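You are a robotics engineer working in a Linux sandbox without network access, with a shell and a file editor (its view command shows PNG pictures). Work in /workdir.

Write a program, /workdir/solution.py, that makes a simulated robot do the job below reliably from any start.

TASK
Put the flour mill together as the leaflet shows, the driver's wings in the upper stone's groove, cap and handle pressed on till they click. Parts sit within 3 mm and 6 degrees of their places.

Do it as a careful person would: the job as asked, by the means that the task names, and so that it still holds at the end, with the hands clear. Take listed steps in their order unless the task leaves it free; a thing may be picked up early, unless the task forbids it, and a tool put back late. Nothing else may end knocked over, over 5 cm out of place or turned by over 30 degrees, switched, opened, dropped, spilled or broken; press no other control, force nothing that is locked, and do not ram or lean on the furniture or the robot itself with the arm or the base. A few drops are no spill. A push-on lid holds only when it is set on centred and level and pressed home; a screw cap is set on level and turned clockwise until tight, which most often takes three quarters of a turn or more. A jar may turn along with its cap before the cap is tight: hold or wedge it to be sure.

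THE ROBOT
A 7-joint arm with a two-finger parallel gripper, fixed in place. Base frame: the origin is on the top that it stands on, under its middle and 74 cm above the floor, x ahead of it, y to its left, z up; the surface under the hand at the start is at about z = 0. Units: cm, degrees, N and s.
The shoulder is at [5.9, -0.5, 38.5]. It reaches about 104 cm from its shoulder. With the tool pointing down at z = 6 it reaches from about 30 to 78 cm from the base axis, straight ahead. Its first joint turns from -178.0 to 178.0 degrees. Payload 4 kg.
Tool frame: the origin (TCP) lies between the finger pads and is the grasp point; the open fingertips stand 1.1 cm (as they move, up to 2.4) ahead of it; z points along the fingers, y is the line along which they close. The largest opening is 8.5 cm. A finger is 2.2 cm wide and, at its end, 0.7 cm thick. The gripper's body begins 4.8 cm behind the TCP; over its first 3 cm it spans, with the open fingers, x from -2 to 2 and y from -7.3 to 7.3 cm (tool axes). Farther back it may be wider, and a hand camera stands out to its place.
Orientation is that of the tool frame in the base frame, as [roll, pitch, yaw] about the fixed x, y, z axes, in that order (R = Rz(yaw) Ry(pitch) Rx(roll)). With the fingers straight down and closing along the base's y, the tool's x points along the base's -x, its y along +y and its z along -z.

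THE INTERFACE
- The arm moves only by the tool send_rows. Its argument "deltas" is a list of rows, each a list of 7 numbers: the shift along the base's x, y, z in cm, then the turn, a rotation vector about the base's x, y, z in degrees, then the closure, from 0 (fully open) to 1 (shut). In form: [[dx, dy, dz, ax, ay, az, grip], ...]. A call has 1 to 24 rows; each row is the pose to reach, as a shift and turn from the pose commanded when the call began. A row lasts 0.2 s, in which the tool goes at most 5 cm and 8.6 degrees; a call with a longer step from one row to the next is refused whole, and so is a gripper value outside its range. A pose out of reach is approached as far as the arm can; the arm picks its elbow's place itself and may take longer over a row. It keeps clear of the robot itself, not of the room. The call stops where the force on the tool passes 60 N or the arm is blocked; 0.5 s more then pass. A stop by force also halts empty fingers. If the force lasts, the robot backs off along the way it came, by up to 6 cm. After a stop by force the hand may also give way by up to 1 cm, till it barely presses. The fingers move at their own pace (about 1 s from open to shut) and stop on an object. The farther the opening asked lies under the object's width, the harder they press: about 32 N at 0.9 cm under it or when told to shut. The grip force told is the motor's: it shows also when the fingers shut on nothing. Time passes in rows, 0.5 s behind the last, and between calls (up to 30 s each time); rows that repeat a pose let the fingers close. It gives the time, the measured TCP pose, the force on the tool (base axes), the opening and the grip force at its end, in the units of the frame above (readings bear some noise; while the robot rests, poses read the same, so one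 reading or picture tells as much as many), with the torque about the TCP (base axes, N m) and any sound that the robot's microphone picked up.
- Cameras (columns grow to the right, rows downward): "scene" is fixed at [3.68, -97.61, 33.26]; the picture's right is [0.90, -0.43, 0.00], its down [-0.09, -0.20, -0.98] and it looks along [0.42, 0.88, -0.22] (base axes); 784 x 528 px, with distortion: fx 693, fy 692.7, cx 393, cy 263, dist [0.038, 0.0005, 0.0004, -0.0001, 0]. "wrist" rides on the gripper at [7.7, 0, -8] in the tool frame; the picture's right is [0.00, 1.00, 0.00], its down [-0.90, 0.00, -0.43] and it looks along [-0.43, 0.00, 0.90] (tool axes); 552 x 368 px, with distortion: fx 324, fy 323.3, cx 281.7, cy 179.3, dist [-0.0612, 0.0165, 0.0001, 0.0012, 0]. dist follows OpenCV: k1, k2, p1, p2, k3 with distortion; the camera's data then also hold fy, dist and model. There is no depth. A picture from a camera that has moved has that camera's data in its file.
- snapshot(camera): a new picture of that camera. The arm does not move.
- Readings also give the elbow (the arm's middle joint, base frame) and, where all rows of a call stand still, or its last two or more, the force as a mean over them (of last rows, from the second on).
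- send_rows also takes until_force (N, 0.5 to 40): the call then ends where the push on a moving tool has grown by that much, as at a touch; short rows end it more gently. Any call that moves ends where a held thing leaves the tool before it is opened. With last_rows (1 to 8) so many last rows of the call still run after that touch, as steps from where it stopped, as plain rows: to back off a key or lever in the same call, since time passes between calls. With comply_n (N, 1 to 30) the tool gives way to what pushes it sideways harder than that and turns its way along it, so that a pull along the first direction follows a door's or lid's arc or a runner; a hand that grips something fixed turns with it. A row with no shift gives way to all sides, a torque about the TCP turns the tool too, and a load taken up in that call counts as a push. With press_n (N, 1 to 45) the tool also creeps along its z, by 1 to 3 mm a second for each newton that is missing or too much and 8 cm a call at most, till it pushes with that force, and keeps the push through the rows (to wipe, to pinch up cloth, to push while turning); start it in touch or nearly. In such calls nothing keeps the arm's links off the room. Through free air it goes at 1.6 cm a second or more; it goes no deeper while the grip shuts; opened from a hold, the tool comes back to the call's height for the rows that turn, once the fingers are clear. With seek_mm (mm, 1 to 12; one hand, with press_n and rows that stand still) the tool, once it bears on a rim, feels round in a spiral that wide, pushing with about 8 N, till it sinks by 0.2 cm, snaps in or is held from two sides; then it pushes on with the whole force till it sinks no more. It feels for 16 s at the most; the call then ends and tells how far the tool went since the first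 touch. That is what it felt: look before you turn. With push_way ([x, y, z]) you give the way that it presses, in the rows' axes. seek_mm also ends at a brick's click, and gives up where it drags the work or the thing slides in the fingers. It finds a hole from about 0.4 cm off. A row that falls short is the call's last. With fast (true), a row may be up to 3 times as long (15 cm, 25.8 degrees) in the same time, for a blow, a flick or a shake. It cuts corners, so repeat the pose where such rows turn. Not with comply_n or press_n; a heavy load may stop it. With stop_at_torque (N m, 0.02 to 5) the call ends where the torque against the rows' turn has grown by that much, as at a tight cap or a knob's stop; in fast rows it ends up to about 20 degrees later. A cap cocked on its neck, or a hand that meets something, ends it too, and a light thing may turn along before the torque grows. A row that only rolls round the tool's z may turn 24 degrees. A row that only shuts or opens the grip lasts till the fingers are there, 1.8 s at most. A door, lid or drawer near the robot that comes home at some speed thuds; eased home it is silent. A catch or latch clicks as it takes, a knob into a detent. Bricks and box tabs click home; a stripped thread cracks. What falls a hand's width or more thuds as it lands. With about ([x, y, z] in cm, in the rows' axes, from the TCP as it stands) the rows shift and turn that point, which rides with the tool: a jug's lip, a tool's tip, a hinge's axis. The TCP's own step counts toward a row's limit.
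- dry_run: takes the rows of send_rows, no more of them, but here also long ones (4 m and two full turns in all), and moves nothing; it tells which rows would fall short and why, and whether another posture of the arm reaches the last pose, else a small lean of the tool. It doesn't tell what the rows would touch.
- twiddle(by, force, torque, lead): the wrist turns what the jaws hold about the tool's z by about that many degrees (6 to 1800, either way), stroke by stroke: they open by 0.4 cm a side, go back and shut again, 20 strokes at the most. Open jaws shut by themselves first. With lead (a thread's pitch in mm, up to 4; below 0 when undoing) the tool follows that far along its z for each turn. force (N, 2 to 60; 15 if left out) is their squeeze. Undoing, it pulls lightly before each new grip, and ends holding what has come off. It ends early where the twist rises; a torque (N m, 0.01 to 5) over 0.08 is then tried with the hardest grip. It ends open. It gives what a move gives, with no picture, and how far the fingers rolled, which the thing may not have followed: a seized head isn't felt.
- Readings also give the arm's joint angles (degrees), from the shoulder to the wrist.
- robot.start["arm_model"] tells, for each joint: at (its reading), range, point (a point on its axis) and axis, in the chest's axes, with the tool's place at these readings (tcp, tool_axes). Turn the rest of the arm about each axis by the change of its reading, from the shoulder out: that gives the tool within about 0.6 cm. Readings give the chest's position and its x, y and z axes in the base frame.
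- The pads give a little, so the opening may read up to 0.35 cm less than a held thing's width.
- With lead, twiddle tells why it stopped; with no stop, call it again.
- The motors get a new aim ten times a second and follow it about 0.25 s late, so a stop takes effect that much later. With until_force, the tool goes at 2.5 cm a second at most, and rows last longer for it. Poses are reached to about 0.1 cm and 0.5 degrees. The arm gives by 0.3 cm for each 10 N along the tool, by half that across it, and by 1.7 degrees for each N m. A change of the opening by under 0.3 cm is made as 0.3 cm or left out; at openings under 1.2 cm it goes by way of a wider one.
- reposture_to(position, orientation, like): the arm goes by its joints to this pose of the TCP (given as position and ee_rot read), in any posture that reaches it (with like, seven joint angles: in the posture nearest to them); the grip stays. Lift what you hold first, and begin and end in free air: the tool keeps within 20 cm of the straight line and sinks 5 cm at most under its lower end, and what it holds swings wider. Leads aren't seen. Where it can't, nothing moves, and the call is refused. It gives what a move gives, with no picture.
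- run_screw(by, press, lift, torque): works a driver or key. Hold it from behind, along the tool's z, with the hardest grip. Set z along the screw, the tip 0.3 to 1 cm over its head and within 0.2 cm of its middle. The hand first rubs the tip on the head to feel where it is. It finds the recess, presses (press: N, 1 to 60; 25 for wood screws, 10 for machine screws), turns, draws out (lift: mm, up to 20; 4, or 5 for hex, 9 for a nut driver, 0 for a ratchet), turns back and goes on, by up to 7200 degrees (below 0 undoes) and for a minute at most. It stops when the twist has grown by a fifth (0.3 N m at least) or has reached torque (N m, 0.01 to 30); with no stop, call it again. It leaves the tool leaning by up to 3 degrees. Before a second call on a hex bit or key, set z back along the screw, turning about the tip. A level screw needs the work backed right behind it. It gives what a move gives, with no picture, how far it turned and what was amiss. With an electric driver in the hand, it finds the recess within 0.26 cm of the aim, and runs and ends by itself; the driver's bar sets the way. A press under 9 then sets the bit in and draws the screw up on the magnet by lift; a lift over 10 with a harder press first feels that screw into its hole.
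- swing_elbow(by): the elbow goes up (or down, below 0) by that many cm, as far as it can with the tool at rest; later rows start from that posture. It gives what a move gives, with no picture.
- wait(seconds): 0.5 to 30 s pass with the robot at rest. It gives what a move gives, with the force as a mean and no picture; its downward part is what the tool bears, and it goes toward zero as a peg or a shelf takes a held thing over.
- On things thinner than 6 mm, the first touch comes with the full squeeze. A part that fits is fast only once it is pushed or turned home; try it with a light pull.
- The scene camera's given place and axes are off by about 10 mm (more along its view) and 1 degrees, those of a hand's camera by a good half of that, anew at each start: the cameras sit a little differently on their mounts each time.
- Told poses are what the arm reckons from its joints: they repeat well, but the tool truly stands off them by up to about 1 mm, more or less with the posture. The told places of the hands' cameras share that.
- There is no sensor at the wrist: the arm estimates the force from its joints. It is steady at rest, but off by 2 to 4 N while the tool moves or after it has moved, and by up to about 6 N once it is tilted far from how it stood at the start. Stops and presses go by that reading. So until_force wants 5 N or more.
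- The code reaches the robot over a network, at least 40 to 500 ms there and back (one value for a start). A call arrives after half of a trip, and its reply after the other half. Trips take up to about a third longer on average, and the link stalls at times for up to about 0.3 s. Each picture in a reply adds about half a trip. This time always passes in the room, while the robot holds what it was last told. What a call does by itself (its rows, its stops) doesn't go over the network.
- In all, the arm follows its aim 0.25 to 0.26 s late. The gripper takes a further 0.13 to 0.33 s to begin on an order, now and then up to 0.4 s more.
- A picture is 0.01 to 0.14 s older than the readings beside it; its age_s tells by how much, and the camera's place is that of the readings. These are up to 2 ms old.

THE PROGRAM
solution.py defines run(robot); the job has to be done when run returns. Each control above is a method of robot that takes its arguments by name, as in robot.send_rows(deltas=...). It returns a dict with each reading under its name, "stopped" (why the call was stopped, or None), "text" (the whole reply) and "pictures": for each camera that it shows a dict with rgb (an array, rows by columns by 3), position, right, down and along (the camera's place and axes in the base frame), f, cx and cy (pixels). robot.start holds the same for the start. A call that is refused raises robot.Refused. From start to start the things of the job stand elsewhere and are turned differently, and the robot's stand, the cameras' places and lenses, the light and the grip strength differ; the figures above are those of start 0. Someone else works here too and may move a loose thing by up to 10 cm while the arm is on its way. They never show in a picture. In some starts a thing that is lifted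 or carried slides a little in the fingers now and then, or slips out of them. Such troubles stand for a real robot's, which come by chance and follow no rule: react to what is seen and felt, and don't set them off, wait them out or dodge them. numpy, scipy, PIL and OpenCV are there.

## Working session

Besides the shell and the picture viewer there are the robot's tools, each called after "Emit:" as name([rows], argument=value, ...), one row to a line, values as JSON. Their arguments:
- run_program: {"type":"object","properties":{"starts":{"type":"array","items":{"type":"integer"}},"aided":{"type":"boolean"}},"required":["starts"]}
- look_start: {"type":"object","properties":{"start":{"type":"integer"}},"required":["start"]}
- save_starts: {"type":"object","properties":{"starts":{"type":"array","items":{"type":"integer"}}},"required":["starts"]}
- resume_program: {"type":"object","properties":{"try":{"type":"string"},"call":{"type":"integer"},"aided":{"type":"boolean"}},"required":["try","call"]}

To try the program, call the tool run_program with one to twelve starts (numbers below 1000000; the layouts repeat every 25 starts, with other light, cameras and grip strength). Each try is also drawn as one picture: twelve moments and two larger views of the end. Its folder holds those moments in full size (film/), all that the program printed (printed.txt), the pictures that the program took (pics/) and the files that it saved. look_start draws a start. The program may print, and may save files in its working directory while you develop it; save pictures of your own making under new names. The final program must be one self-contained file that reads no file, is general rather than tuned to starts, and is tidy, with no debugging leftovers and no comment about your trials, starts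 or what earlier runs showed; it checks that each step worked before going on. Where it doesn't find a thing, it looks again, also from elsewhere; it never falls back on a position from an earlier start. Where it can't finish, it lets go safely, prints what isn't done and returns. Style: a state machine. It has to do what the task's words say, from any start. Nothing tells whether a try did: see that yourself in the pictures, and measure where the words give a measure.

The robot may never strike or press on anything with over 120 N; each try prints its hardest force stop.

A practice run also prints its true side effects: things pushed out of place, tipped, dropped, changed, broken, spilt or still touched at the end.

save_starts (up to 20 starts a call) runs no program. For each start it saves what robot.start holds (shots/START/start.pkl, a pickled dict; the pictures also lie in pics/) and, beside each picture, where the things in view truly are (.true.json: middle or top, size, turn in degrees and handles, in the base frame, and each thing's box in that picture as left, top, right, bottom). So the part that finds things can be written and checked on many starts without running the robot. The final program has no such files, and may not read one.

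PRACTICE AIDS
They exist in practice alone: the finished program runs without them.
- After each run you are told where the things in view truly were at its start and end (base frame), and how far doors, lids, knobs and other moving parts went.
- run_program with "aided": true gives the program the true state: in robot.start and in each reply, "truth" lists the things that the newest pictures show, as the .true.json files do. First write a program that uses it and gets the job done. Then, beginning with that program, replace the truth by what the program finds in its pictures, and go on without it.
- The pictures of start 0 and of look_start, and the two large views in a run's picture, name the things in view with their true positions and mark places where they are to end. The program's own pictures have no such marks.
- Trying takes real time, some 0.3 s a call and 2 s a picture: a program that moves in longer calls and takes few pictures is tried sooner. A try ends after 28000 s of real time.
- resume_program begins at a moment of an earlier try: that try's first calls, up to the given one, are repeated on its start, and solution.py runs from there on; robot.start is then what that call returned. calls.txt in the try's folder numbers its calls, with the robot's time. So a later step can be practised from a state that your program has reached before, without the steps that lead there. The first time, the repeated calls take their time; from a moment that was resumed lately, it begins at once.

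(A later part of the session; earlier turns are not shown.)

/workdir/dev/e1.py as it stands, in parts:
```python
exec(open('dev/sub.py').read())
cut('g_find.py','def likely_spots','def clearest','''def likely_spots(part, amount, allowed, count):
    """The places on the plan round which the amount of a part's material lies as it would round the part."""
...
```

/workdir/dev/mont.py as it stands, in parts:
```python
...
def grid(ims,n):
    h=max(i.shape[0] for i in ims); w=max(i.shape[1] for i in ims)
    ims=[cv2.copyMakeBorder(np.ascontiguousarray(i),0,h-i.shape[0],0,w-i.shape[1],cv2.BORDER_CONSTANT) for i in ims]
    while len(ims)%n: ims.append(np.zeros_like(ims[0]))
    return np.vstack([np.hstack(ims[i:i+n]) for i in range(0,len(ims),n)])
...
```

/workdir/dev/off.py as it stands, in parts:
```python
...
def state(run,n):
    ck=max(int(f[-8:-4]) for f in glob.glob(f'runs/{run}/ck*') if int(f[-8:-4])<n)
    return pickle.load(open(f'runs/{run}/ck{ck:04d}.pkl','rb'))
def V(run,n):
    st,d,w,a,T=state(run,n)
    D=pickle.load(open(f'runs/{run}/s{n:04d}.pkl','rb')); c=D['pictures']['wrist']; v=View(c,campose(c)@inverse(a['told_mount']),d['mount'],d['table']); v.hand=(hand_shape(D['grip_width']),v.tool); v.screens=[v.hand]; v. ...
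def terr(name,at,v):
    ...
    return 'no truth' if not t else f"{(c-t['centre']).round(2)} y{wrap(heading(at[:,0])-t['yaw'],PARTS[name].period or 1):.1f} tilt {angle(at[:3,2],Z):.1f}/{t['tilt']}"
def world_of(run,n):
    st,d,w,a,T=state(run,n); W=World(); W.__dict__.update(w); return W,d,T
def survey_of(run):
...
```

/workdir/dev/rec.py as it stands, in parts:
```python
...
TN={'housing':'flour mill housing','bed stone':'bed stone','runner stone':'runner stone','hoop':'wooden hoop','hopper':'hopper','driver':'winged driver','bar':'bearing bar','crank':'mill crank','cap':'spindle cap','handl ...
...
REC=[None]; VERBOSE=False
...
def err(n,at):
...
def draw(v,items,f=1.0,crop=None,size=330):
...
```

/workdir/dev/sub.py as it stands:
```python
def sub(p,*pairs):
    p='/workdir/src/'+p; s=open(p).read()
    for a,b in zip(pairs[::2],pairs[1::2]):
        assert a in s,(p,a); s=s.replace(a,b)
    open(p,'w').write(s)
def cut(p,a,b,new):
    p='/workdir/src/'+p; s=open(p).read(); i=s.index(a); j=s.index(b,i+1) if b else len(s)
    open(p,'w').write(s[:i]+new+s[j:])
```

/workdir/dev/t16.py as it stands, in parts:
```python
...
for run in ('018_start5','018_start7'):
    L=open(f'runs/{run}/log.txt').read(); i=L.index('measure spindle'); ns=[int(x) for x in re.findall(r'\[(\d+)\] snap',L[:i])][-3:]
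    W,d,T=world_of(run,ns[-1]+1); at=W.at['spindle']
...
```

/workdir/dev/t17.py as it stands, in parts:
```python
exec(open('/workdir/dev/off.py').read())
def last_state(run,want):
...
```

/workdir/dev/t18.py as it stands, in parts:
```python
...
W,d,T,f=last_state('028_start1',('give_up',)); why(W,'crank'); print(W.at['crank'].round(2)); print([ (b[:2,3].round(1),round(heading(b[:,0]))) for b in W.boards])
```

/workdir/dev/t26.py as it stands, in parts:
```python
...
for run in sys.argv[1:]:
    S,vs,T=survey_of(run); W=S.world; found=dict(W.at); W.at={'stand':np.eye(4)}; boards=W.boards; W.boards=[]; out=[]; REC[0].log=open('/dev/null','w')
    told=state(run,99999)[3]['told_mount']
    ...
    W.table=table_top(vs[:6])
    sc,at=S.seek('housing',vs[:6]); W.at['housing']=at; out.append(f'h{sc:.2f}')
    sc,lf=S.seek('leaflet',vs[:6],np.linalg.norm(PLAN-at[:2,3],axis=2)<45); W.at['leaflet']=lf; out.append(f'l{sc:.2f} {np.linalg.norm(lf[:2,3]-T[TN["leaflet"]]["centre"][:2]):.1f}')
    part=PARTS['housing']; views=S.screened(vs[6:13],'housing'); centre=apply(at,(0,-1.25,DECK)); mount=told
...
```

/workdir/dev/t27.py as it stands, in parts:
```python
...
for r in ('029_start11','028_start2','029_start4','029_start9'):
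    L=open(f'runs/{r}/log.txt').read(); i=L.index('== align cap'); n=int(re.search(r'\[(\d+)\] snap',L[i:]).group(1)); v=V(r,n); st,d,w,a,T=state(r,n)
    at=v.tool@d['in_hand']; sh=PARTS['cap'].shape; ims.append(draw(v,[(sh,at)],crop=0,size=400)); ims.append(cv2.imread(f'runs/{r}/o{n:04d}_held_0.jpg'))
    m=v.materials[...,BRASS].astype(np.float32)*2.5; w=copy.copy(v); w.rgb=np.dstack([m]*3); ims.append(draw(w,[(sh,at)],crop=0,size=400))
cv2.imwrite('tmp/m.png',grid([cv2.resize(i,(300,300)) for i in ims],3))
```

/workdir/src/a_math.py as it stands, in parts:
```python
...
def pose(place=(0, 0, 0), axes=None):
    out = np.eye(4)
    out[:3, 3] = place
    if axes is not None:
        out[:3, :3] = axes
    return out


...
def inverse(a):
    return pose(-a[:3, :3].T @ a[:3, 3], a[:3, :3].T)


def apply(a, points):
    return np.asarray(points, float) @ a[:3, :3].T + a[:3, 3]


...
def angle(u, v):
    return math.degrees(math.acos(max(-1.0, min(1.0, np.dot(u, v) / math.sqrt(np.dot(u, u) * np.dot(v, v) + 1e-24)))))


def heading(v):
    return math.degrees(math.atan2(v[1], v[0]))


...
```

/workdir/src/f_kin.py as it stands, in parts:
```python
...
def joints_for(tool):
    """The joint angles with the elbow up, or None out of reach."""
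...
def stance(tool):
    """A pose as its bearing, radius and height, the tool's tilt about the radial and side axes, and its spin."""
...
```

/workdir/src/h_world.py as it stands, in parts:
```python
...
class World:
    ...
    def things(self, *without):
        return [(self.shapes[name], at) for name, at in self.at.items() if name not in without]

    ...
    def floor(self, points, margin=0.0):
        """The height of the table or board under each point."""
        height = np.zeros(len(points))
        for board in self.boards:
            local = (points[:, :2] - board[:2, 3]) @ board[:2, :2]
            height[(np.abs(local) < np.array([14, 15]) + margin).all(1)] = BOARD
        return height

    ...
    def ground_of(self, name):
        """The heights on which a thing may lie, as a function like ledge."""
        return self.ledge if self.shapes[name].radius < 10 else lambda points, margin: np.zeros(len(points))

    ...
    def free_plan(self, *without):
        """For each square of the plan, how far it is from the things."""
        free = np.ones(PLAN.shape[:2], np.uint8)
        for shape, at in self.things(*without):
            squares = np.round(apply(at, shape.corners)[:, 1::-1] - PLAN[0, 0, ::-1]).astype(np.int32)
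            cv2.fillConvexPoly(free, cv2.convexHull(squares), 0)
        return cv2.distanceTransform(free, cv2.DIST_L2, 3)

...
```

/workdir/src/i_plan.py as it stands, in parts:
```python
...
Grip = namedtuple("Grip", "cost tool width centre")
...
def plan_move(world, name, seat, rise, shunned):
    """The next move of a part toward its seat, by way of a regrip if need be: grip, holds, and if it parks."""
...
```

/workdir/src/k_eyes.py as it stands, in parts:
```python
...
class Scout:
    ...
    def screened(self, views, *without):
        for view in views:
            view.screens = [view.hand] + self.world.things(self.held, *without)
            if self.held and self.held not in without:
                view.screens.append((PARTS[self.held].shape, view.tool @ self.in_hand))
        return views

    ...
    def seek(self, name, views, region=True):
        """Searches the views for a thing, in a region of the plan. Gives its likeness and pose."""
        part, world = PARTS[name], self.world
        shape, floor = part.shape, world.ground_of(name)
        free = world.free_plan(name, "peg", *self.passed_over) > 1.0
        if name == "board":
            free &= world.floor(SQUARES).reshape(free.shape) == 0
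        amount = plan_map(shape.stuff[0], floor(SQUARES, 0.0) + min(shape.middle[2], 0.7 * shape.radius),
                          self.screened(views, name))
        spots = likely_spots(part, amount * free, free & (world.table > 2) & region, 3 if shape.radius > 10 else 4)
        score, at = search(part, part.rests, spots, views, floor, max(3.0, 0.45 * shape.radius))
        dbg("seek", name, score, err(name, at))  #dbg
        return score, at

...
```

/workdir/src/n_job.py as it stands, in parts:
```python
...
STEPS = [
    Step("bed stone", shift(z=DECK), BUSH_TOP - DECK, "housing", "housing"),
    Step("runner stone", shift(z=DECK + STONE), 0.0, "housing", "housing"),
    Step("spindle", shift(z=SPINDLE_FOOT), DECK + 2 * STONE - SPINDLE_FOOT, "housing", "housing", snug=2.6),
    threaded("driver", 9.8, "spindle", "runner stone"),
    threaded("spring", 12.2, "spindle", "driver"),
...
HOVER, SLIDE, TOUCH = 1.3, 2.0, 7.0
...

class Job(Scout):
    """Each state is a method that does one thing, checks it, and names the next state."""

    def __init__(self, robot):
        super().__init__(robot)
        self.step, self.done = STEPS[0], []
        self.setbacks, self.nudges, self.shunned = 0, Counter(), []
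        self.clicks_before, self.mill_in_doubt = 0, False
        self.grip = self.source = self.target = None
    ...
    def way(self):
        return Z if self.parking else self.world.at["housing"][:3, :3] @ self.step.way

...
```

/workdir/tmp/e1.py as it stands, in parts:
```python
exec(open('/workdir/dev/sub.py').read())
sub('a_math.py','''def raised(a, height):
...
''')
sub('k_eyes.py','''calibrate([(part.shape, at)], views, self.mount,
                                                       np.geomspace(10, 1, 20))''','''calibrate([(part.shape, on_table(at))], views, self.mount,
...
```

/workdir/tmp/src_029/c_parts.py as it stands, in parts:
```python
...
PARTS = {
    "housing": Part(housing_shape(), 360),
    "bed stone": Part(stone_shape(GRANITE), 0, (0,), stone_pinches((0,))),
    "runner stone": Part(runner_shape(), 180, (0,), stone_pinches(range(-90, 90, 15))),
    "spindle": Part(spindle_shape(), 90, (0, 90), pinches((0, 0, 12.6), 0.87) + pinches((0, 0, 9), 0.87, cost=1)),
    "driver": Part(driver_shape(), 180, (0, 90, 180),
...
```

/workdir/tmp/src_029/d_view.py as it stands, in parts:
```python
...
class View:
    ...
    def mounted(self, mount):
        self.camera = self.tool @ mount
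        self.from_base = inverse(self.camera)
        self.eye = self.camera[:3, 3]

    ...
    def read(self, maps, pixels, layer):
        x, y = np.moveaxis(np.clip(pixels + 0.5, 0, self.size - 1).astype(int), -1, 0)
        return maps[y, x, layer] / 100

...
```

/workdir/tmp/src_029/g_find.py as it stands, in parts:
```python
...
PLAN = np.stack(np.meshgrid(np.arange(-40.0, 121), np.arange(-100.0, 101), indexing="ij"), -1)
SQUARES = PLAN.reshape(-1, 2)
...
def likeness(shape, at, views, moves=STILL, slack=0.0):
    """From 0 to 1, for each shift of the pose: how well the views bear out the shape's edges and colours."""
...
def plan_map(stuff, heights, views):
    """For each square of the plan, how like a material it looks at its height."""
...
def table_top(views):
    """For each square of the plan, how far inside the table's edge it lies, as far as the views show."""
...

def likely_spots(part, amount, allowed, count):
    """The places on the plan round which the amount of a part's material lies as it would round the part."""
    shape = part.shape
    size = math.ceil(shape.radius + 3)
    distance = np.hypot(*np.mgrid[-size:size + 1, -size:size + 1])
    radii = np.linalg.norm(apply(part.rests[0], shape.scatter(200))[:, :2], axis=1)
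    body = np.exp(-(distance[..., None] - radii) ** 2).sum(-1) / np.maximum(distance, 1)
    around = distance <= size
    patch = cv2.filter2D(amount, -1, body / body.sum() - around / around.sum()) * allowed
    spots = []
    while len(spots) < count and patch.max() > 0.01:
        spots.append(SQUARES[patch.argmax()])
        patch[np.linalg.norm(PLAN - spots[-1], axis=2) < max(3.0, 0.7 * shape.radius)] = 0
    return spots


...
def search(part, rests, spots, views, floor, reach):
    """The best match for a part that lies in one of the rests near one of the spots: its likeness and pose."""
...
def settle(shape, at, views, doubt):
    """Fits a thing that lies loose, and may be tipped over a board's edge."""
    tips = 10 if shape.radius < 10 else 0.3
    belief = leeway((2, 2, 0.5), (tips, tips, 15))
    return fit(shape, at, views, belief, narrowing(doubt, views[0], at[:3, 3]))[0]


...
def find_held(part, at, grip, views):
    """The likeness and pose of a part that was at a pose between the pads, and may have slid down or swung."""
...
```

```bash
cd /workdir && cat > dev/t28.py <<'E'
exec(open('/workdir/dev/off.py').read())
for run in sys.argv[1:]:
    S,vs,T=survey_of(run); W=S.world; found=dict(W.at); W.at={'stand':np.eye(4)}; boards=W.boards; W.boards=[]; out=[]; REC[0].log=open('/dev/null','w')
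    told=state(run,99999)[3]['told_mount']
    for v in vs: v.mounted(told)
    W.table=table_top(vs[:6])
    sc,at=S.seek('housing',vs[:6]); W.at['housing']=at; out.append(f'h{sc:.2f}')
    sc,lf=S.seek('leaflet',vs[:6],np.linalg.norm(PLAN-at[:2,3],axis=2)<45); W.at['leaflet']=lf; out.append(f'l{sc:.2f} '+err('leaflet',lf).split('ERR')[-1])
    for v in vs: v.mounted(S.mount)
    W.at['housing']=found['housing']
    l2=settle(PARTS['leaflet'].shape,lf,S.screened(vs,'leaflet'),1.5); out.append(err('leaflet',l2).split('ERR')[-1])
    out.append(str((inverse(found['housing'])@l2)[:3,3].round(1))+f" {heading((inverse(found['housing'])@l2)[:3,0]):.0f}")
    print(run[2:].replace('_start','/'),' '.join(out).replace('  ',' '))
E
python dev/t28.py 028_start{0,1,2,3,4,5} > tmp/o1.txt & python dev/t28.py 028_start{6,9,10,11,12} 029_start{1,7,8} > tmp/o2.txt; wait; cat tmp/o1.txt tmp/o2.txt; cat dev/t17.py dev/t18.py dev/t19.py
```

```text
8/0 h0.57 l0.68 [0.05 0.1 0.72] y-0.3 t1 *** [ 0.11 -0.15 0.18] y-0.3 t0 [ 1.2 27.7 0.1] 6
8/1 h0.49 l0.63 [-0.8 -0.08 0.66] y-0.6 t1 *** [ 0.16 -0.2  0.52] y-0.4 t1 [ 7.4 27.2 0.2] 0
8/2 h0.51 l0.59 [0.13 0.13 0.91] y0.4 t0 *** [ 0.2 -0.23 0.15] y0.5 t0 [ 4.9 28.6 0.1] -6
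8/3 h0.48 l0.61 [0.26 0.74 0.88] y0.2 t0 *** [ 0.24 -0.03 0.52] y0.1 t0 [-0.8 31.4 0.3] 1
8/4 h0.60 l0.70 [ 0.31 0.17 -0.07] y0.2 t0 [0.24 0.17 0.06] y-0.1 t0 [-4.7 28.2 0.2] 5
8/5 h0.59 l0.68 [0.04 0.18 0.91] y-0.3 t1 *** [0.07 0.27 0.35] y0.1 t1 [-3.1 26.2 0.2] 0
8/6 h0.62 l0.70 [ 0.15 -0.28 0.33] y-0.1 t0 [0.29 0.1 0.01] y0.4 t0 [-7.4 27.3 0.2] -1
8/9 h0.56 l0.68 [ 0.25 0.7 -0.3 ] y0.7 t0 *** [0.45 0.07 0.11] y0.3 t0 [-4.5 25.3 0. ] -6
8/10 h0.64 l0.71 [ 0.13 0.05 -0.69] y-0.1 t0 *** [ 0.16 0.29 -0.14] y0.3 t1 [ 1.7 25.6 0.1] 4
8/11 h0.54 l0.69 [0.18 0.03 0.95] y0.8 t1 *** [ 0.09 -0.19 0.43] y0.5 t1 [ 6.7 28.2 0.4] 6
8/12 h0.60 l0.68 [ 0.37 0.36 -0.14] y0.4 t0 [ 0.06 -0.03 0.22] y0.5 t1 [-2.9 23.9 0.2] 4
9/1 h0.48 l0.62 [-0.8 -0.09 0.64] y-0.6 t1 *** [0.37 0.04 0.48] y-0.4 t1 *** [ 7.3 27.4 0.2] 1
9/7 h0.59 l0.70 [0.17 0.35 0.57] y-0.3 t1 *** [0.04 0.03 0.35] y0.0 t1 [-3. 26.8 0.2] 4
9/8 h0.55 l0.70 [ 0.54 0.44 -0.01] y0.5 t0 *** [0.18 0.11 0.16] y0.6 t1 [ 2.4 28.8 0.1] -4
exec(open('/workdir/dev/off.py').read())
def last_state(run,want):
    for f in sorted(glob.glob(f'runs/{run}/ck*'))[::-1]:
        st,d,w,a,T=pickle.load(open(f,'rb'))
        if st in want: W=World(); W.__dict__.update(w); return W,d,T,f
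if __name__=='__main__':
  for s,name in ((3,'runner stone'),(4,'runner stone'),(9,'runner stone'),(12,'runner stone'),(1,'crank')):
    W,d,T,f=last_state(f'028_start{s}',('give_up',)); part=PARTS[name]; at=W.at[name]; c=apply(at,part.shape.middle)
    print(s,'r',np.linalg.norm(c[:2]-SHOULDER_AT[:2]).round(1),'z',c[2].round(2),'yaw rel',round(wrap(heading(at[:3,0])-heading(c-SHOULDER_AT),180)),'tilt',round(angle(at[:3,2],Z),1),rotvec(turn(z=-heading(c-SHOULDER_AT))@swing(Z,at[:3,2])@turn(z=heading(c-SHOULDER_AT))).round(1),T[TN[name]]['tilt'])
    site=Site(W,part,at,W.cloud(name)); G=grips_of(part); ok=np.flatnonzero(np.isfinite(site.least))
    print('  reachable',len(ok),'holds',[(round(G[k].cost,1),round(site.hold(k).cost,1),round(angle(site.hold(k).tool[:3,2],-Z))) for k in ok if site.hold(k).tool is not None][:12])
  G=grips_of(PARTS['bed stone']); print(sorted({(round(angle(g.tool[:3,2],-Z)),g.cost) for g in G}))
exec(open('/workdir/dev/t17.py').read().split("if __name__")[0])
def why(W,name):
    part=PARTS[name]; at=W.at[name]; site=Site(W,part,at,W.cloud(name)); G=grips_of(part); from collections import Counter; C=Counter()
    for k in np.flatnonzero(np.isfinite(site.least)):
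        g=G[k]
        for p in site.poses:
            tool=p@g.tool
            if not np.isfinite(effort(tool)): continue
            hand=np.r_[finger_boxes(g.width+0.8),BODY_BOXES]
            r=[n for n in W.at if n!=name and cloud_gap(tool,hand,apply(W.at[n],W.shapes[n].cloud))<0.1]
            fl=W.height_over_floor(apply(tool,corners_of(hand)))
            if fl<0.05: r.append('floor%.1f'%fl)
            if (apply(tool,corners_of(hand))@W.wall[0]).max()>W.wall[1]: r.append('wall')
            if abs(tool[2,1])>0.7: r.append('steep')
            C[(tuple(g.centre.round(1).tolist()),g.width,tuple(r))]+=1
    for k,v in C.items(): print(k,v)
W,d,T,f=last_state('028_start1',('give_up',)); why(W,'crank'); print(W.at['crank'].round(2)); print([ (b[:2,3].round(1),round(heading(b[:,0]))) for b in W.boards])
exec(open('/workdir/dev/t17.py').read().split("if __name__")[0])
SEAT={'runner stone':(shift(z=8.4),1.3),'crank':(shift(z=16.6),4.3),'handle':(shift(8.2,0,17.4),3.4)}
def pm(W,name):
    t=time.time(); m=plan_move(W,name,W.at['housing']@SEAT[name][0],SEAT[name][1],[])
    if m is None: print(name,'NONE',round(time.time()-t)); return
    g,s,tt,p=m; print(name,'%.0fs'%(time.time()-t),g.cost,round(g.width,2),g.centre.round(1),round(s.cost,1),stance(s.tool).round(),s.opening.__round__(1),round(tt.cost,1),stance(tt.tool).round(),p); return m
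if __name__=='__main__':
  for s,name in ((3,'runner stone'),(4,'runner stone'),(9,'runner stone'),(12,'runner stone'),(1,'crank')):
    W,d,T,f=last_state(f'028_start{s}',('give_up',))
    for k in range(4):
        m=pm(W,name)
        if not m or not m[3]: break
        W.at[name]=m[2].at
```

```bash
cd /workdir && cat > dev/t29.py <<'E'
# plans for all parts from the survey worlds
exec(open('/workdir/dev/off.py').read())
exec(open('/workdir/src/n_job.py').read().split('class Job')[0])
for run in sys.argv[1:]:
    S,vs,T=survey_of(run); W=S.world; out=[]; del vs
    for st in STEPS:
        n=st.name
        if n not in W.at: out.append(n[:4]+':missing'); continue
        H=W.at['housing']; goal=pose(H[:3,:3]@st.way*st.short)@H@st.seat; o=n[:4]+':'
        for k in range(3):
            m=plan_move(W,n,goal,st.entry*st.way[2]+HOVER,[])
            if m is None: o+='NONE'; break
            g,s,t,p=m; o+=f'{g.cost+s.cost+t.cost:.1f}(q{joints_for(s.tool)[0]:.0f})'+('P' if p else '')
            if not p: break
            W.at[n]=t.at
        W.at[n]=H@st.seat; out.append(o)
    print(run[2:].replace('_start','/'),' '.join(out),flush=True)
E
time (python dev/t29.py 028_start{0,1,2,3,4,5} > tmp/o1.txt & python dev/t29.py 028_start{6,9,10,11,12} 029_start{7,8} > tmp/o2.txt; wait); cat tmp/o1.txt tmp/o2.txt
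```

```text
Traceback (most recent call last):
  File "/workdir/dev/t29.py", line 11, in <module>
    m=plan_move(W,n,goal,st.entry*st.way[2]+HOVER,[])
  File "/workdir/src/i_plan.py", line 108, in plan_move
    part, cloud = PARTS[name], world.cloud(name)
                               ~~~~~~~~~~~^^^^^^
  File "/workdir/src/h_world.py", line 22, in cloud
    return np.vstack([apply(at, shape.cloud) for shape, at in self.things(*without)])
                                                              ~~~~~~~~~~~^^^^^^^^^^
  File "/workdir/src/h_world.py", line 19, in things
    return [(self.shapes[name], at) for name, at in self.at.items() if name not in without]
             ~~~~~~~~~~~^^^^^^
KeyError: 'fittings'
Traceback (most recent call last):
  File "/workdir/dev/t29.py", line 11, in <module>
    m=plan_move(W,n,goal,st.entry*st.way[2]+HOVER,[])
  File "/workdir/src/i_plan.py", line 108, in plan_move
    part, cloud = PARTS[name], world.cloud(name)
                               ~~~~~~~~~~~^^^^^^
  File "/workdir/src/h_world.py", line 22, in cloud
    return np.vstack([apply(at, shape.cloud) for shape, at in self.things(*without)])
                                                              ~~~~~~~~~~~^^^^^^^^^^
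  File "/workdir/src/h_world.py", line 19, in things
    return [(self.shapes[name], at) for name, at in self.at.items() if name not in without]
             ~~~~~~~~~~~^^^^^^
KeyError: 'fittings'

real	0m0.512s
user	0m0.855s
sys	0m0.124s
```

```bash
cd /workdir && python - <<'E'
s=open('dev/off.py').read()
s=s.replace("def world_of(run,n):","def fixw(w):\n    if 'fittings' in w['at']: f=w['at'].pop('fittings'); w['at'].update(socket=f,peg=f)\n    return w\ndef world_of(run,n):").replace("W.__dict__.update(w)","W.__dict__.update(fixw(w))")
open('dev/off.py','w').write(s)
s=open('dev/t17.py').read().replace("W.__dict__.update(w)","W.__dict__.update(fixw(w))"); open('dev/t17.py','w').write(s)
E
time (python dev/t29.py 028_start{0,1,2,3,4,5} > tmp/o1.txt & python dev/t29.py 028_start{6,9,10,11,12} 029_start{7,8} > tmp/o2.txt; wait); cat tmp/o1.txt tmp/o2.txt
```

```text
8/0 bed :2.8(q-43) runn:1.1(q-61) spin:0.0(q18) driv:3.9(q1) spri:1.7(q7) hoop:1.3(q-57) hopp:2.3(q14) bar:3.5(q1) cran:2.2(q6) cap:2.0(q13) hand:6.1(q15) draw:4.9(q-28)
8/1 bed :2.8(q-43) runn:1.1(q-57) spin:0.0(q18) driv:3.9(q3) spri:1.6(q9) hoop:1.2(q-58) hopp:2.3(q8) bar:2.6(q-8) cran:missing cap:1.2(q8) hand:0.1(q5) draw:5.1(q-49)
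8/2 bed :2.8(q-35) runn:1.1(q-57) spin:0.0(q18) driv:3.9(q-8) spri:1.7(q9) hoop:1.3(q-60) hopp:2.3(q8) bar:2.5(q-3) cran:4.0(q12) cap:3.8(q10) hand:5.0(q0) draw:4.5(q-37)
8/3 bed :2.8(q-1) runn:5.4(q-21) spin:0.1(q46) driv:4.1(q15) spri:1.6(q39) hoop:1.5(q-33) hopp:2.3(q14) bar:2.6(q32) cran:2.2(q41) cap:2.3(q41) hand:5.0(q41) draw:4.5(q-15)
8/4 bed :2.8(q5) runn:5.8(q-6)P1.1(q-29) spin:0.1(q46) driv:3.9(q37) spri:1.6(q40) hoop:missing hopp:2.3(q18) bar:2.6(q33) cran:2.4(q41) cap:2.5(q44) hand:5.3(q47) draw:4.5(q-14)
8/5 bed :2.8(q7) runn:4.2(q-4) spin:0.1(q55) driv:3.9(q49) spri:1.6(q58) hoop:1.5(q-30) hopp:2.3(q27) bar:2.6(q38) cran:2.1(q48) cap:1.6(q53) hand:4.1(q43) draw:4.5(q-13)
8/6 bed :2.8(q-3) runn:4.6(q-12) spin:0.1(q47) driv:3.9(q42) spri:1.6(q52) hoop:missing hopp:2.3(q25) bar:3.3(q23) cran:4.3(q51) cap:2.2(q47) hand:7.4(q34) draw:4.5(q-12)
8/9 bed :2.8(q6) runn:5.4(q-5) spin:0.1(q54) driv:3.9(q28) spri:1.6(q45) hoop:missing hopp:2.3(q32) bar:3.2(q26) cran:3.2(q59) cap:2.7(q50) hand:missing draw:4.5(q-2)
8/10 bed :2.8(q-35) runn:1.2(q-58) spin:0.0(q18) driv:3.9(q-12) spri:1.8(q3) hoop:1.5(q-56) hopp:2.3(q11) bar:2.6(q-4) cran:NONE cap:2.6(q13) hand:5.1(q5)P5.7(q20) draw:4.5(q-30)
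8/11 bed :2.8(q-39) runn:1.2(q-65) spin:0.0(q18) driv:3.9(q7) spri:missing hoop:1.2(q-61) hopp:2.3(q14) bar:1.4(q-4) cran:2.0(q5) cap:3.5(q4) hand:2.1(q14)P5.7(q-1) draw:4.7(q-23)
8/12 bed :2.8(q0) runn:5.0(q-8) spin:0.1(q55) driv:3.9(q29) spri:missing hoop:1.3(q-12) hopp:2.3(q25) bar:1.3(q39) cran:2.5(q59) cap:2.0(q43) hand:5.4(q60) draw:4.5(q-9)
9/7 bed :2.8(q5) runn:4.5(q-3) spin:0.1(q54) driv:3.9(q49) spri:1.6(q57) hoop:1.3(q-13) hopp:2.3(q30) bar:2.5(q37) cran:7.5(q-45) cap:1.6(q43) hand:5.9(q46) draw:0.2(q-2)P4.5(q-31)
9/8 bed :2.8(q3) runn:4.7(q-0) spin:0.1(q46) driv:3.9(q37) spri:1.6(q36) hoop:1.5(q-30) hopp:2.3(q21) bar:2.5(q32) cran:9.4(q-48) cap:2.1(q45) hand:5.8(q47) draw:5.5(q-11)
real	4m49.201s
user	8m55.721s
sys	0m0.454s
```

```bash
cd /workdir && cat > dev/t30.py <<'E'
exec(open('/workdir/dev/off.py').read())
ims=[]; name=sys.argv[1]
for run in sys.argv[2:]:
    S,vs,T=survey_of(run); W=S.world; part=PARTS[name]; shape=part.shape; floor=W.ground_of(name); old=W.at.pop(name,None)
    free=W.free_plan(name,'peg')>1.0
    amount=plan_map(shape.stuff[0],floor(SQUARES,0.0)+min(shape.middle[2],0.7*shape.radius),S.screened(vs,name))
    spots=likely_spots(part,amount*free,free&(W.table>2),4)
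    im=np.dstack([amount*255*free,amount*255*free,np.maximum(amount*255,60*(W.table>2))]).astype(np.uint8); im=cv2.resize(im,None,fx=3,fy=3,interpolation=cv2.INTER_NEAREST)
    P=lambda s:(int((s[1]+100)*3),int((s[0]+40)*3))
    for k,s in enumerate(spots): cv2.putText(im,str(k),P(s),0,0.6,(0,255,255),2)
    cv2.circle(im,P(T[TN[name]]['centre']),18,(0,255,0),1); ims.append(im); print(run,err(name,old),T[TN[name]]['centre'])
cv2.imwrite('tmp/m.png',grid(ims,2))
E
python dev/t30.py crank 029_start1 029_start7 029_start8 028_start1
```

```text
029_start1 at [30.65 -1.05  1.32] yaw 40.0 tilt 81.1 ERR [-59.25  -2.25   0.32] y-5.0 t-9 *** [89.9, 1.2, 1.0]
029_start7 at [44.96 -8.55  1.3 ] yaw -45.7 tilt 59.0 ERR [  7.66 -42.95  -1.2 ] y-93.7 t59 *** [37.3, 34.4, 2.5]
029_start8 at [ 47.55 -12.26   1.65] yaw -45.0 tilt 72.4 ERR [ 11.55 -44.06  -0.85] y180.0 t72 *** [36.0, 31.8, 2.5]
028_start1 none [89.9, 1.2, 1.0]
```

View /workdir/tmp/m.png

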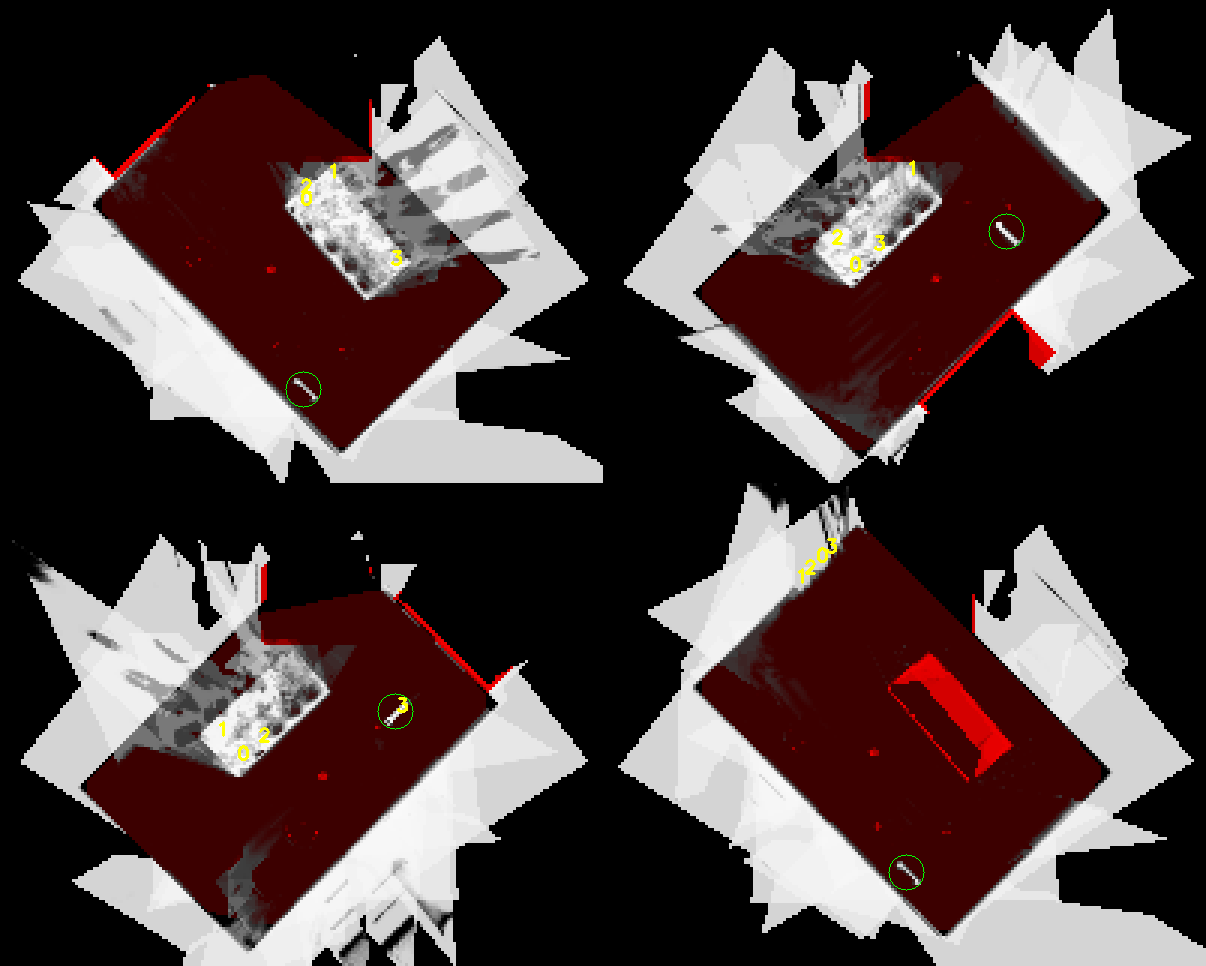

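```bash
cd /workdir && cat > tmp/e2.py <<'E'
exec(open('/workdir/dev/sub.py').read())
sub('g_find.py','''    patch = cv2.filter2D(amount, -1, body / body.sum() - around / around.sum()) * allowed
''','''    amount = cv2.morphologyEx(amount, cv2.MORPH_TOPHAT, (distance <= size - 1).astype(np.uint8)) * free
    patch = cv2.filter2D(amount, -1, body / body.sum() - around / around.sum()) * free * allowed
''','def likely_spots(part, amount, allowed, count):','def likely_spots(part, amount, free, allowed, count):')
sub('k_eyes.py','likely_spots(part, amount * free, free & (world.table > 2) & region,','likely_spots(part, amount, free, (world.table > 2) & region,')
E
python tmp/e2.py; sed -i 's/likely_spots(part,amount\*free,free&(W.table>2),4)/likely_spots(part,amount,free,(W.table>2),4); print(spots)/' dev/t30.py; python dev/t30.py crank 028_start1 029_start1
cat > dev/t31.py <<'E'
# replay find_held on all recorded 'held' looks that are first in an align state
exec(open('/workdir/dev/off.py').read())
import re
def cases(run):
    L=open(f'runs/{run}/log.txt').read()
    for m in re.finditer(r'== align (.*)\n',L):
        n=int(re.search(r'\[(\d+)\] snap',L[m.end():]).group(1)); yield m.group(1),n
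if __name__=='__main__':
  want=sys.argv[1].split(',')
  for run in sys.argv[2:]:
    for name,n in cases(run):
        if want!=['all'] and name not in want: continue
        v=V(run,n); W,d,T=world_of(run,n); grip=Grip(*d['grip'][2]); v.screens=[v.hand]+W.things(name); at=v.tool@d['in_hand']; part=PARTS[name]
        sc,b=find_held(part,at,grip,[v]); t=v.truth.get(TN[name])
        if t is None: continue
        e0=apply(at,part.shape.middle)-t['centre']; e1=apply(b,part.shape.middle)-t['centre']
        if np.linalg.norm(e0)>0.25 or np.linalg.norm(e1)>0.25: print(run[2:].replace('_start','/'),n,name,f'{sc:.2f} stay {likeness(part.shape,at,[v])[0]:.2f}','before',e0.round(2),'after',e1.round(2),flush=True)
E
(python dev/t31.py all 028_start{0,2,5,10,11,3} > tmp/o1.txt & python dev/t31.py all 029_start{1,4,9,11} 027_start7 > tmp/o2.txt; wait); cat tmp/o1.txt tmp/o2.txt
```

```text
[array([80., 44.]), array([-20., -23.]), array([89.,  2.]), array([77., 47.])]
028_start1 none [89.9, 1.2, 1.0]
[array([48., 30.]), array([39., 23.]), array([29., -1.]), array([57., 23.])]
029_start1 at [30.65 -1.05  1.32] yaw 40.0 tilt 81.1 ERR [-59.25  -2.25   0.32] y-5.0 t-9 *** [89.9, 1.2, 1.0]
8/0 293 spring 0.46 stay 0.49 before [-0.21 -0.08 -0.07] after [-0.24 -0.09 -0.07]
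8/2 536 crank 0.37 stay 0.24 before [ 0.04 -0.07  0.75] after [-0.02 -0.01  0.2 ]
8/2 660 cap 0.42 stay 0.19 before [ 0.04 -0.02 -0.01] after [0.09 0.18 0.21]
8/2 709 handle 0.41 stay 0.29 before [0.13 0.03 0.04] after [0.06 0.16 0.2 ]
8/5 100 bed stone 0.52 stay 0.50 before [-0.09  0.2   0.21] after [-0.12  0.16  0.21]
8/5 143 runner stone 0.42 stay 0.31 before [-0.08  0.1   0.18] after [-0.14  0.2   0.23]
8/5 183 spindle 0.37 stay 0.27 before [-0.14 -0.02  0.25] after [-0.09  0.06  0.26]
8/5 232 driver 0.54 stay 0.48 before [0.14 0.12 0.38] after [0.09 0.07 0.32]
8/5 279 spring 0.47 stay 0.42 before [-0.11  0.28  0.06] after [-0.18  0.28  0.12]
8/5 324 hoop 0.35 stay 0.27 before [-0.02  0.47  0.19] after [-0.12  0.22  0.2 ]
8/5 415 hopper 0.44 stay 0.28 before [-0.34  0.12  0.53] after [-0.12  0.04  0.14]
8/5 462 bar 0.46 stay 0.36 before [0.02 0.17 0.34] after [-0.07  0.16  0.25]
8/5 505 crank 0.45 stay 0.41 before [-0.12  0.26  0.22] after [-0.11  0.17  0.22]
8/5 569 cap 0.53 stay 0.15 before [0.   0.15 0.4 ] after [-0.04  0.24 -0.01]
8/5 620 handle 0.41 stay 0.35 before [-0.38  0.24  0.07] after [-0.21  0.15  0.12]
8/5 682 drawer 0.52 stay 0.48 before [-0.24  0.14  0.28] after [-0.19  0.1   0.25]
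8/10 100 bed stone 0.46 stay 0.34 before [-0.01 -0.22 -0.21] after [ 0.07 -0.04 -0.1 ]
8/10 345 spring 0.35 stay 0.33 before [-0.2  -0.1  -0.23] after [-0.18 -0.13 -0.24]
8/10 522 bar 0.54 stay 0.35 before [-0.14 -0.13 -0.21] after [-0.02 -0.1  -0.23]
8/10 730 handle 0.38 stay 0.36 before [-0.11  0.26  0.11] after [-0.15  0.27  0.08]
8/3 99 bed stone 0.53 stay 0.46 before [0.04 0.01 0.22] after [0.01 0.   0.28]
9/1 104 bed stone 0.45 stay 0.24 before [0.15 0.1  0.34] after [ 0.21 -0.17  0.34]
9/1 150 runner stone 0.40 stay 0.29 before [ 0.11 -0.06  0.27] after [ 0.06 -0.18  0.31]
9/1 190 spindle 0.30 stay 0.26 before [-0.   -0.18  0.35] after [ 0.09 -0.22  0.32]
9/1 237 driver 0.42 stay 0.27 before [ 0.08 -0.12  0.38] after [ 0.07 -0.24  0.4 ]
9/1 328 hoop 0.39 stay 0.30 before [ 0.35 -0.26  0.29] after [ 0.11 -0.2   0.36]
9/1 444 hopper 0.49 stay 0.32 before [ 0.19 -0.15  0.45] after [ 0.03 -0.14  0.39]
9/1 488 bar 0.45 stay 0.37 before [ 0.25 -0.01  0.42] after [ 0.28 -0.1   0.48]
9/4 147 runner stone 0.38 stay 0.23 before [0.19 0.3  0.1 ] after [0.12 0.11 0.06]
9/4 368 hoop 0.24 stay 0.16 before [ 0.27  0.47 -0.11] after [ 0.23  0.45 -0.11]
9/4 456 hopper 0.46 stay 0.28 before [0.29 0.16 0.17] after [ 0.09 -0.01 -0.07]
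9/4 736 cap 0.37 stay 0.23 before [ 0.04  0.2  -0.15] after [0.15 0.41 0.11]
9/4 799 handle 0.45 stay 0.38 before [ 0.23 -0.11  0.02] after [ 0.35 -0.28  0.09]
9/4 859 drawer 0.47 stay 0.39 before [ 0.08 -0.02  0.3 ] after [0.06 0.   0.17]
9/9 140 runner stone 0.35 stay 0.17 before [ 0.26 -0.29  0.51] after [ 0.15  0.04 -0.1 ]
9/9 207 spindle 0.32 stay 0.30 before [ 0.09 -0.    1.46] after [ 0.12 -0.01  1.43]
9/9 288 spindle 0.30 stay 0.31 before [ 0.02 -0.01  1.55] after [ 0.01 -0.02  1.56]
9/9 372 spindle 0.32 stay 0.32 before [0.05 0.01 1.41] after [-0.02  0.06  0.17]
9/9 421 spindle 0.30 stay 0.29 before [0.03 0.04 0.28] after [0.05 0.06 0.29]
9/9 498 spindle 0.23 stay 0.23 before [0.08 0.12 0.24] after [0.08 0.12 0.26]
9/9 539 spindle 0.32 stay 0.24 before [-0.02  0.06  0.25] after [-0.01  0.11  0.23]
9/9 592 driver 0.49 stay 0.38 before [0.01 0.14 0.19] after [0.07 0.12 0.25]
9/9 641 spring 0.45 stay 0.45 before [-0.11  0.15  0.2 ] after [-0.12  0.14  0.18]
9/9 688 hoop 0.33 stay 0.31 before [0.12 0.14 0.44] after [0.07 0.1  0.44]
9/9 777 hopper 0.48 stay 0.33 before [0.23 0.14 0.12] after [0.15 0.08 0.14]
9/9 1023 cap 0.56 stay 0.43 before [0.13 0.   0.16] after [-0.    0.4  -0.35]
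9/9 1098 handle 0.44 stay 0.36 before [ 0.08  0.01 -0.03] after [ 0.25 -0.05  0.16]
9/11 333 hoop 0.30 stay 0.15 before [-0.14 -0.21  0.05] after [0.04 0.01 0.19]
9/11 551 cap 0.47 stay 0.40 before [ 0.08 -0.01  0.05] after [-0.27 -0.19 -0.67]
```

```bash
cd /workdir && cat > dev/t32.py <<'E'
exec(open('/workdir/dev/t31.py').read().split("if __name__")[0])
ims=[]; name=sys.argv[1]
for c in sys.argv[2:]:
    run,n=c.split(':'); n=int(n); v=V(run,n); W,d,T=world_of(run,n); grip=Grip(*d['grip'][2]); v.screens=[v.hand]+W.things(name); at=v.tool@d['in_hand']; part=PARTS[name]
    sc,b=find_held(part,at,grip,[v]); t=v.truth[TN[name]]; tr=pose(t['centre']-apply(at,part.shape.middle))@at
    ims+=[draw(v,[(part.shape,tr)],crop=0,size=400),draw(v,[(part.shape,tr),(part.shape,b)],crop=0,size=400)]
    print(c,grip.cost,stance(v.tool).round(),t['tilt'],angle(at[:3,2],Z))
cv2.imwrite('tmp/m.png',grid(ims,4))
E
python dev/t32.py cap 028_start2:660 029_start4:736 029_start9:1023 029_start11:551 028_start5:569 028_start2:576
```

```text
028_start2:660 3.2 [ -15.   48.   25.   69.  -14. -101.] 0 0.06734778032637023
029_start4:736 3.2 [   7.   50.   25.   63.  -30. -115.] 2 0.21451794687987735
029_start9:1023 1.2 [ 12.  45.  26.  -0.   0. -84.] 0 0.02074928988025951
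029_start11:551 2.0 [-13.  46.  26.  13. -15.  40.] 0 0.3179441191801038
028_start5:569 1.2 [  13.   47.   26.    0.    0. -100.] 0 0.2514410383731938
028_start2:576 2.0 [-13.  48.  26.  11. -17.  32.] 0 0.09784914663295446
```

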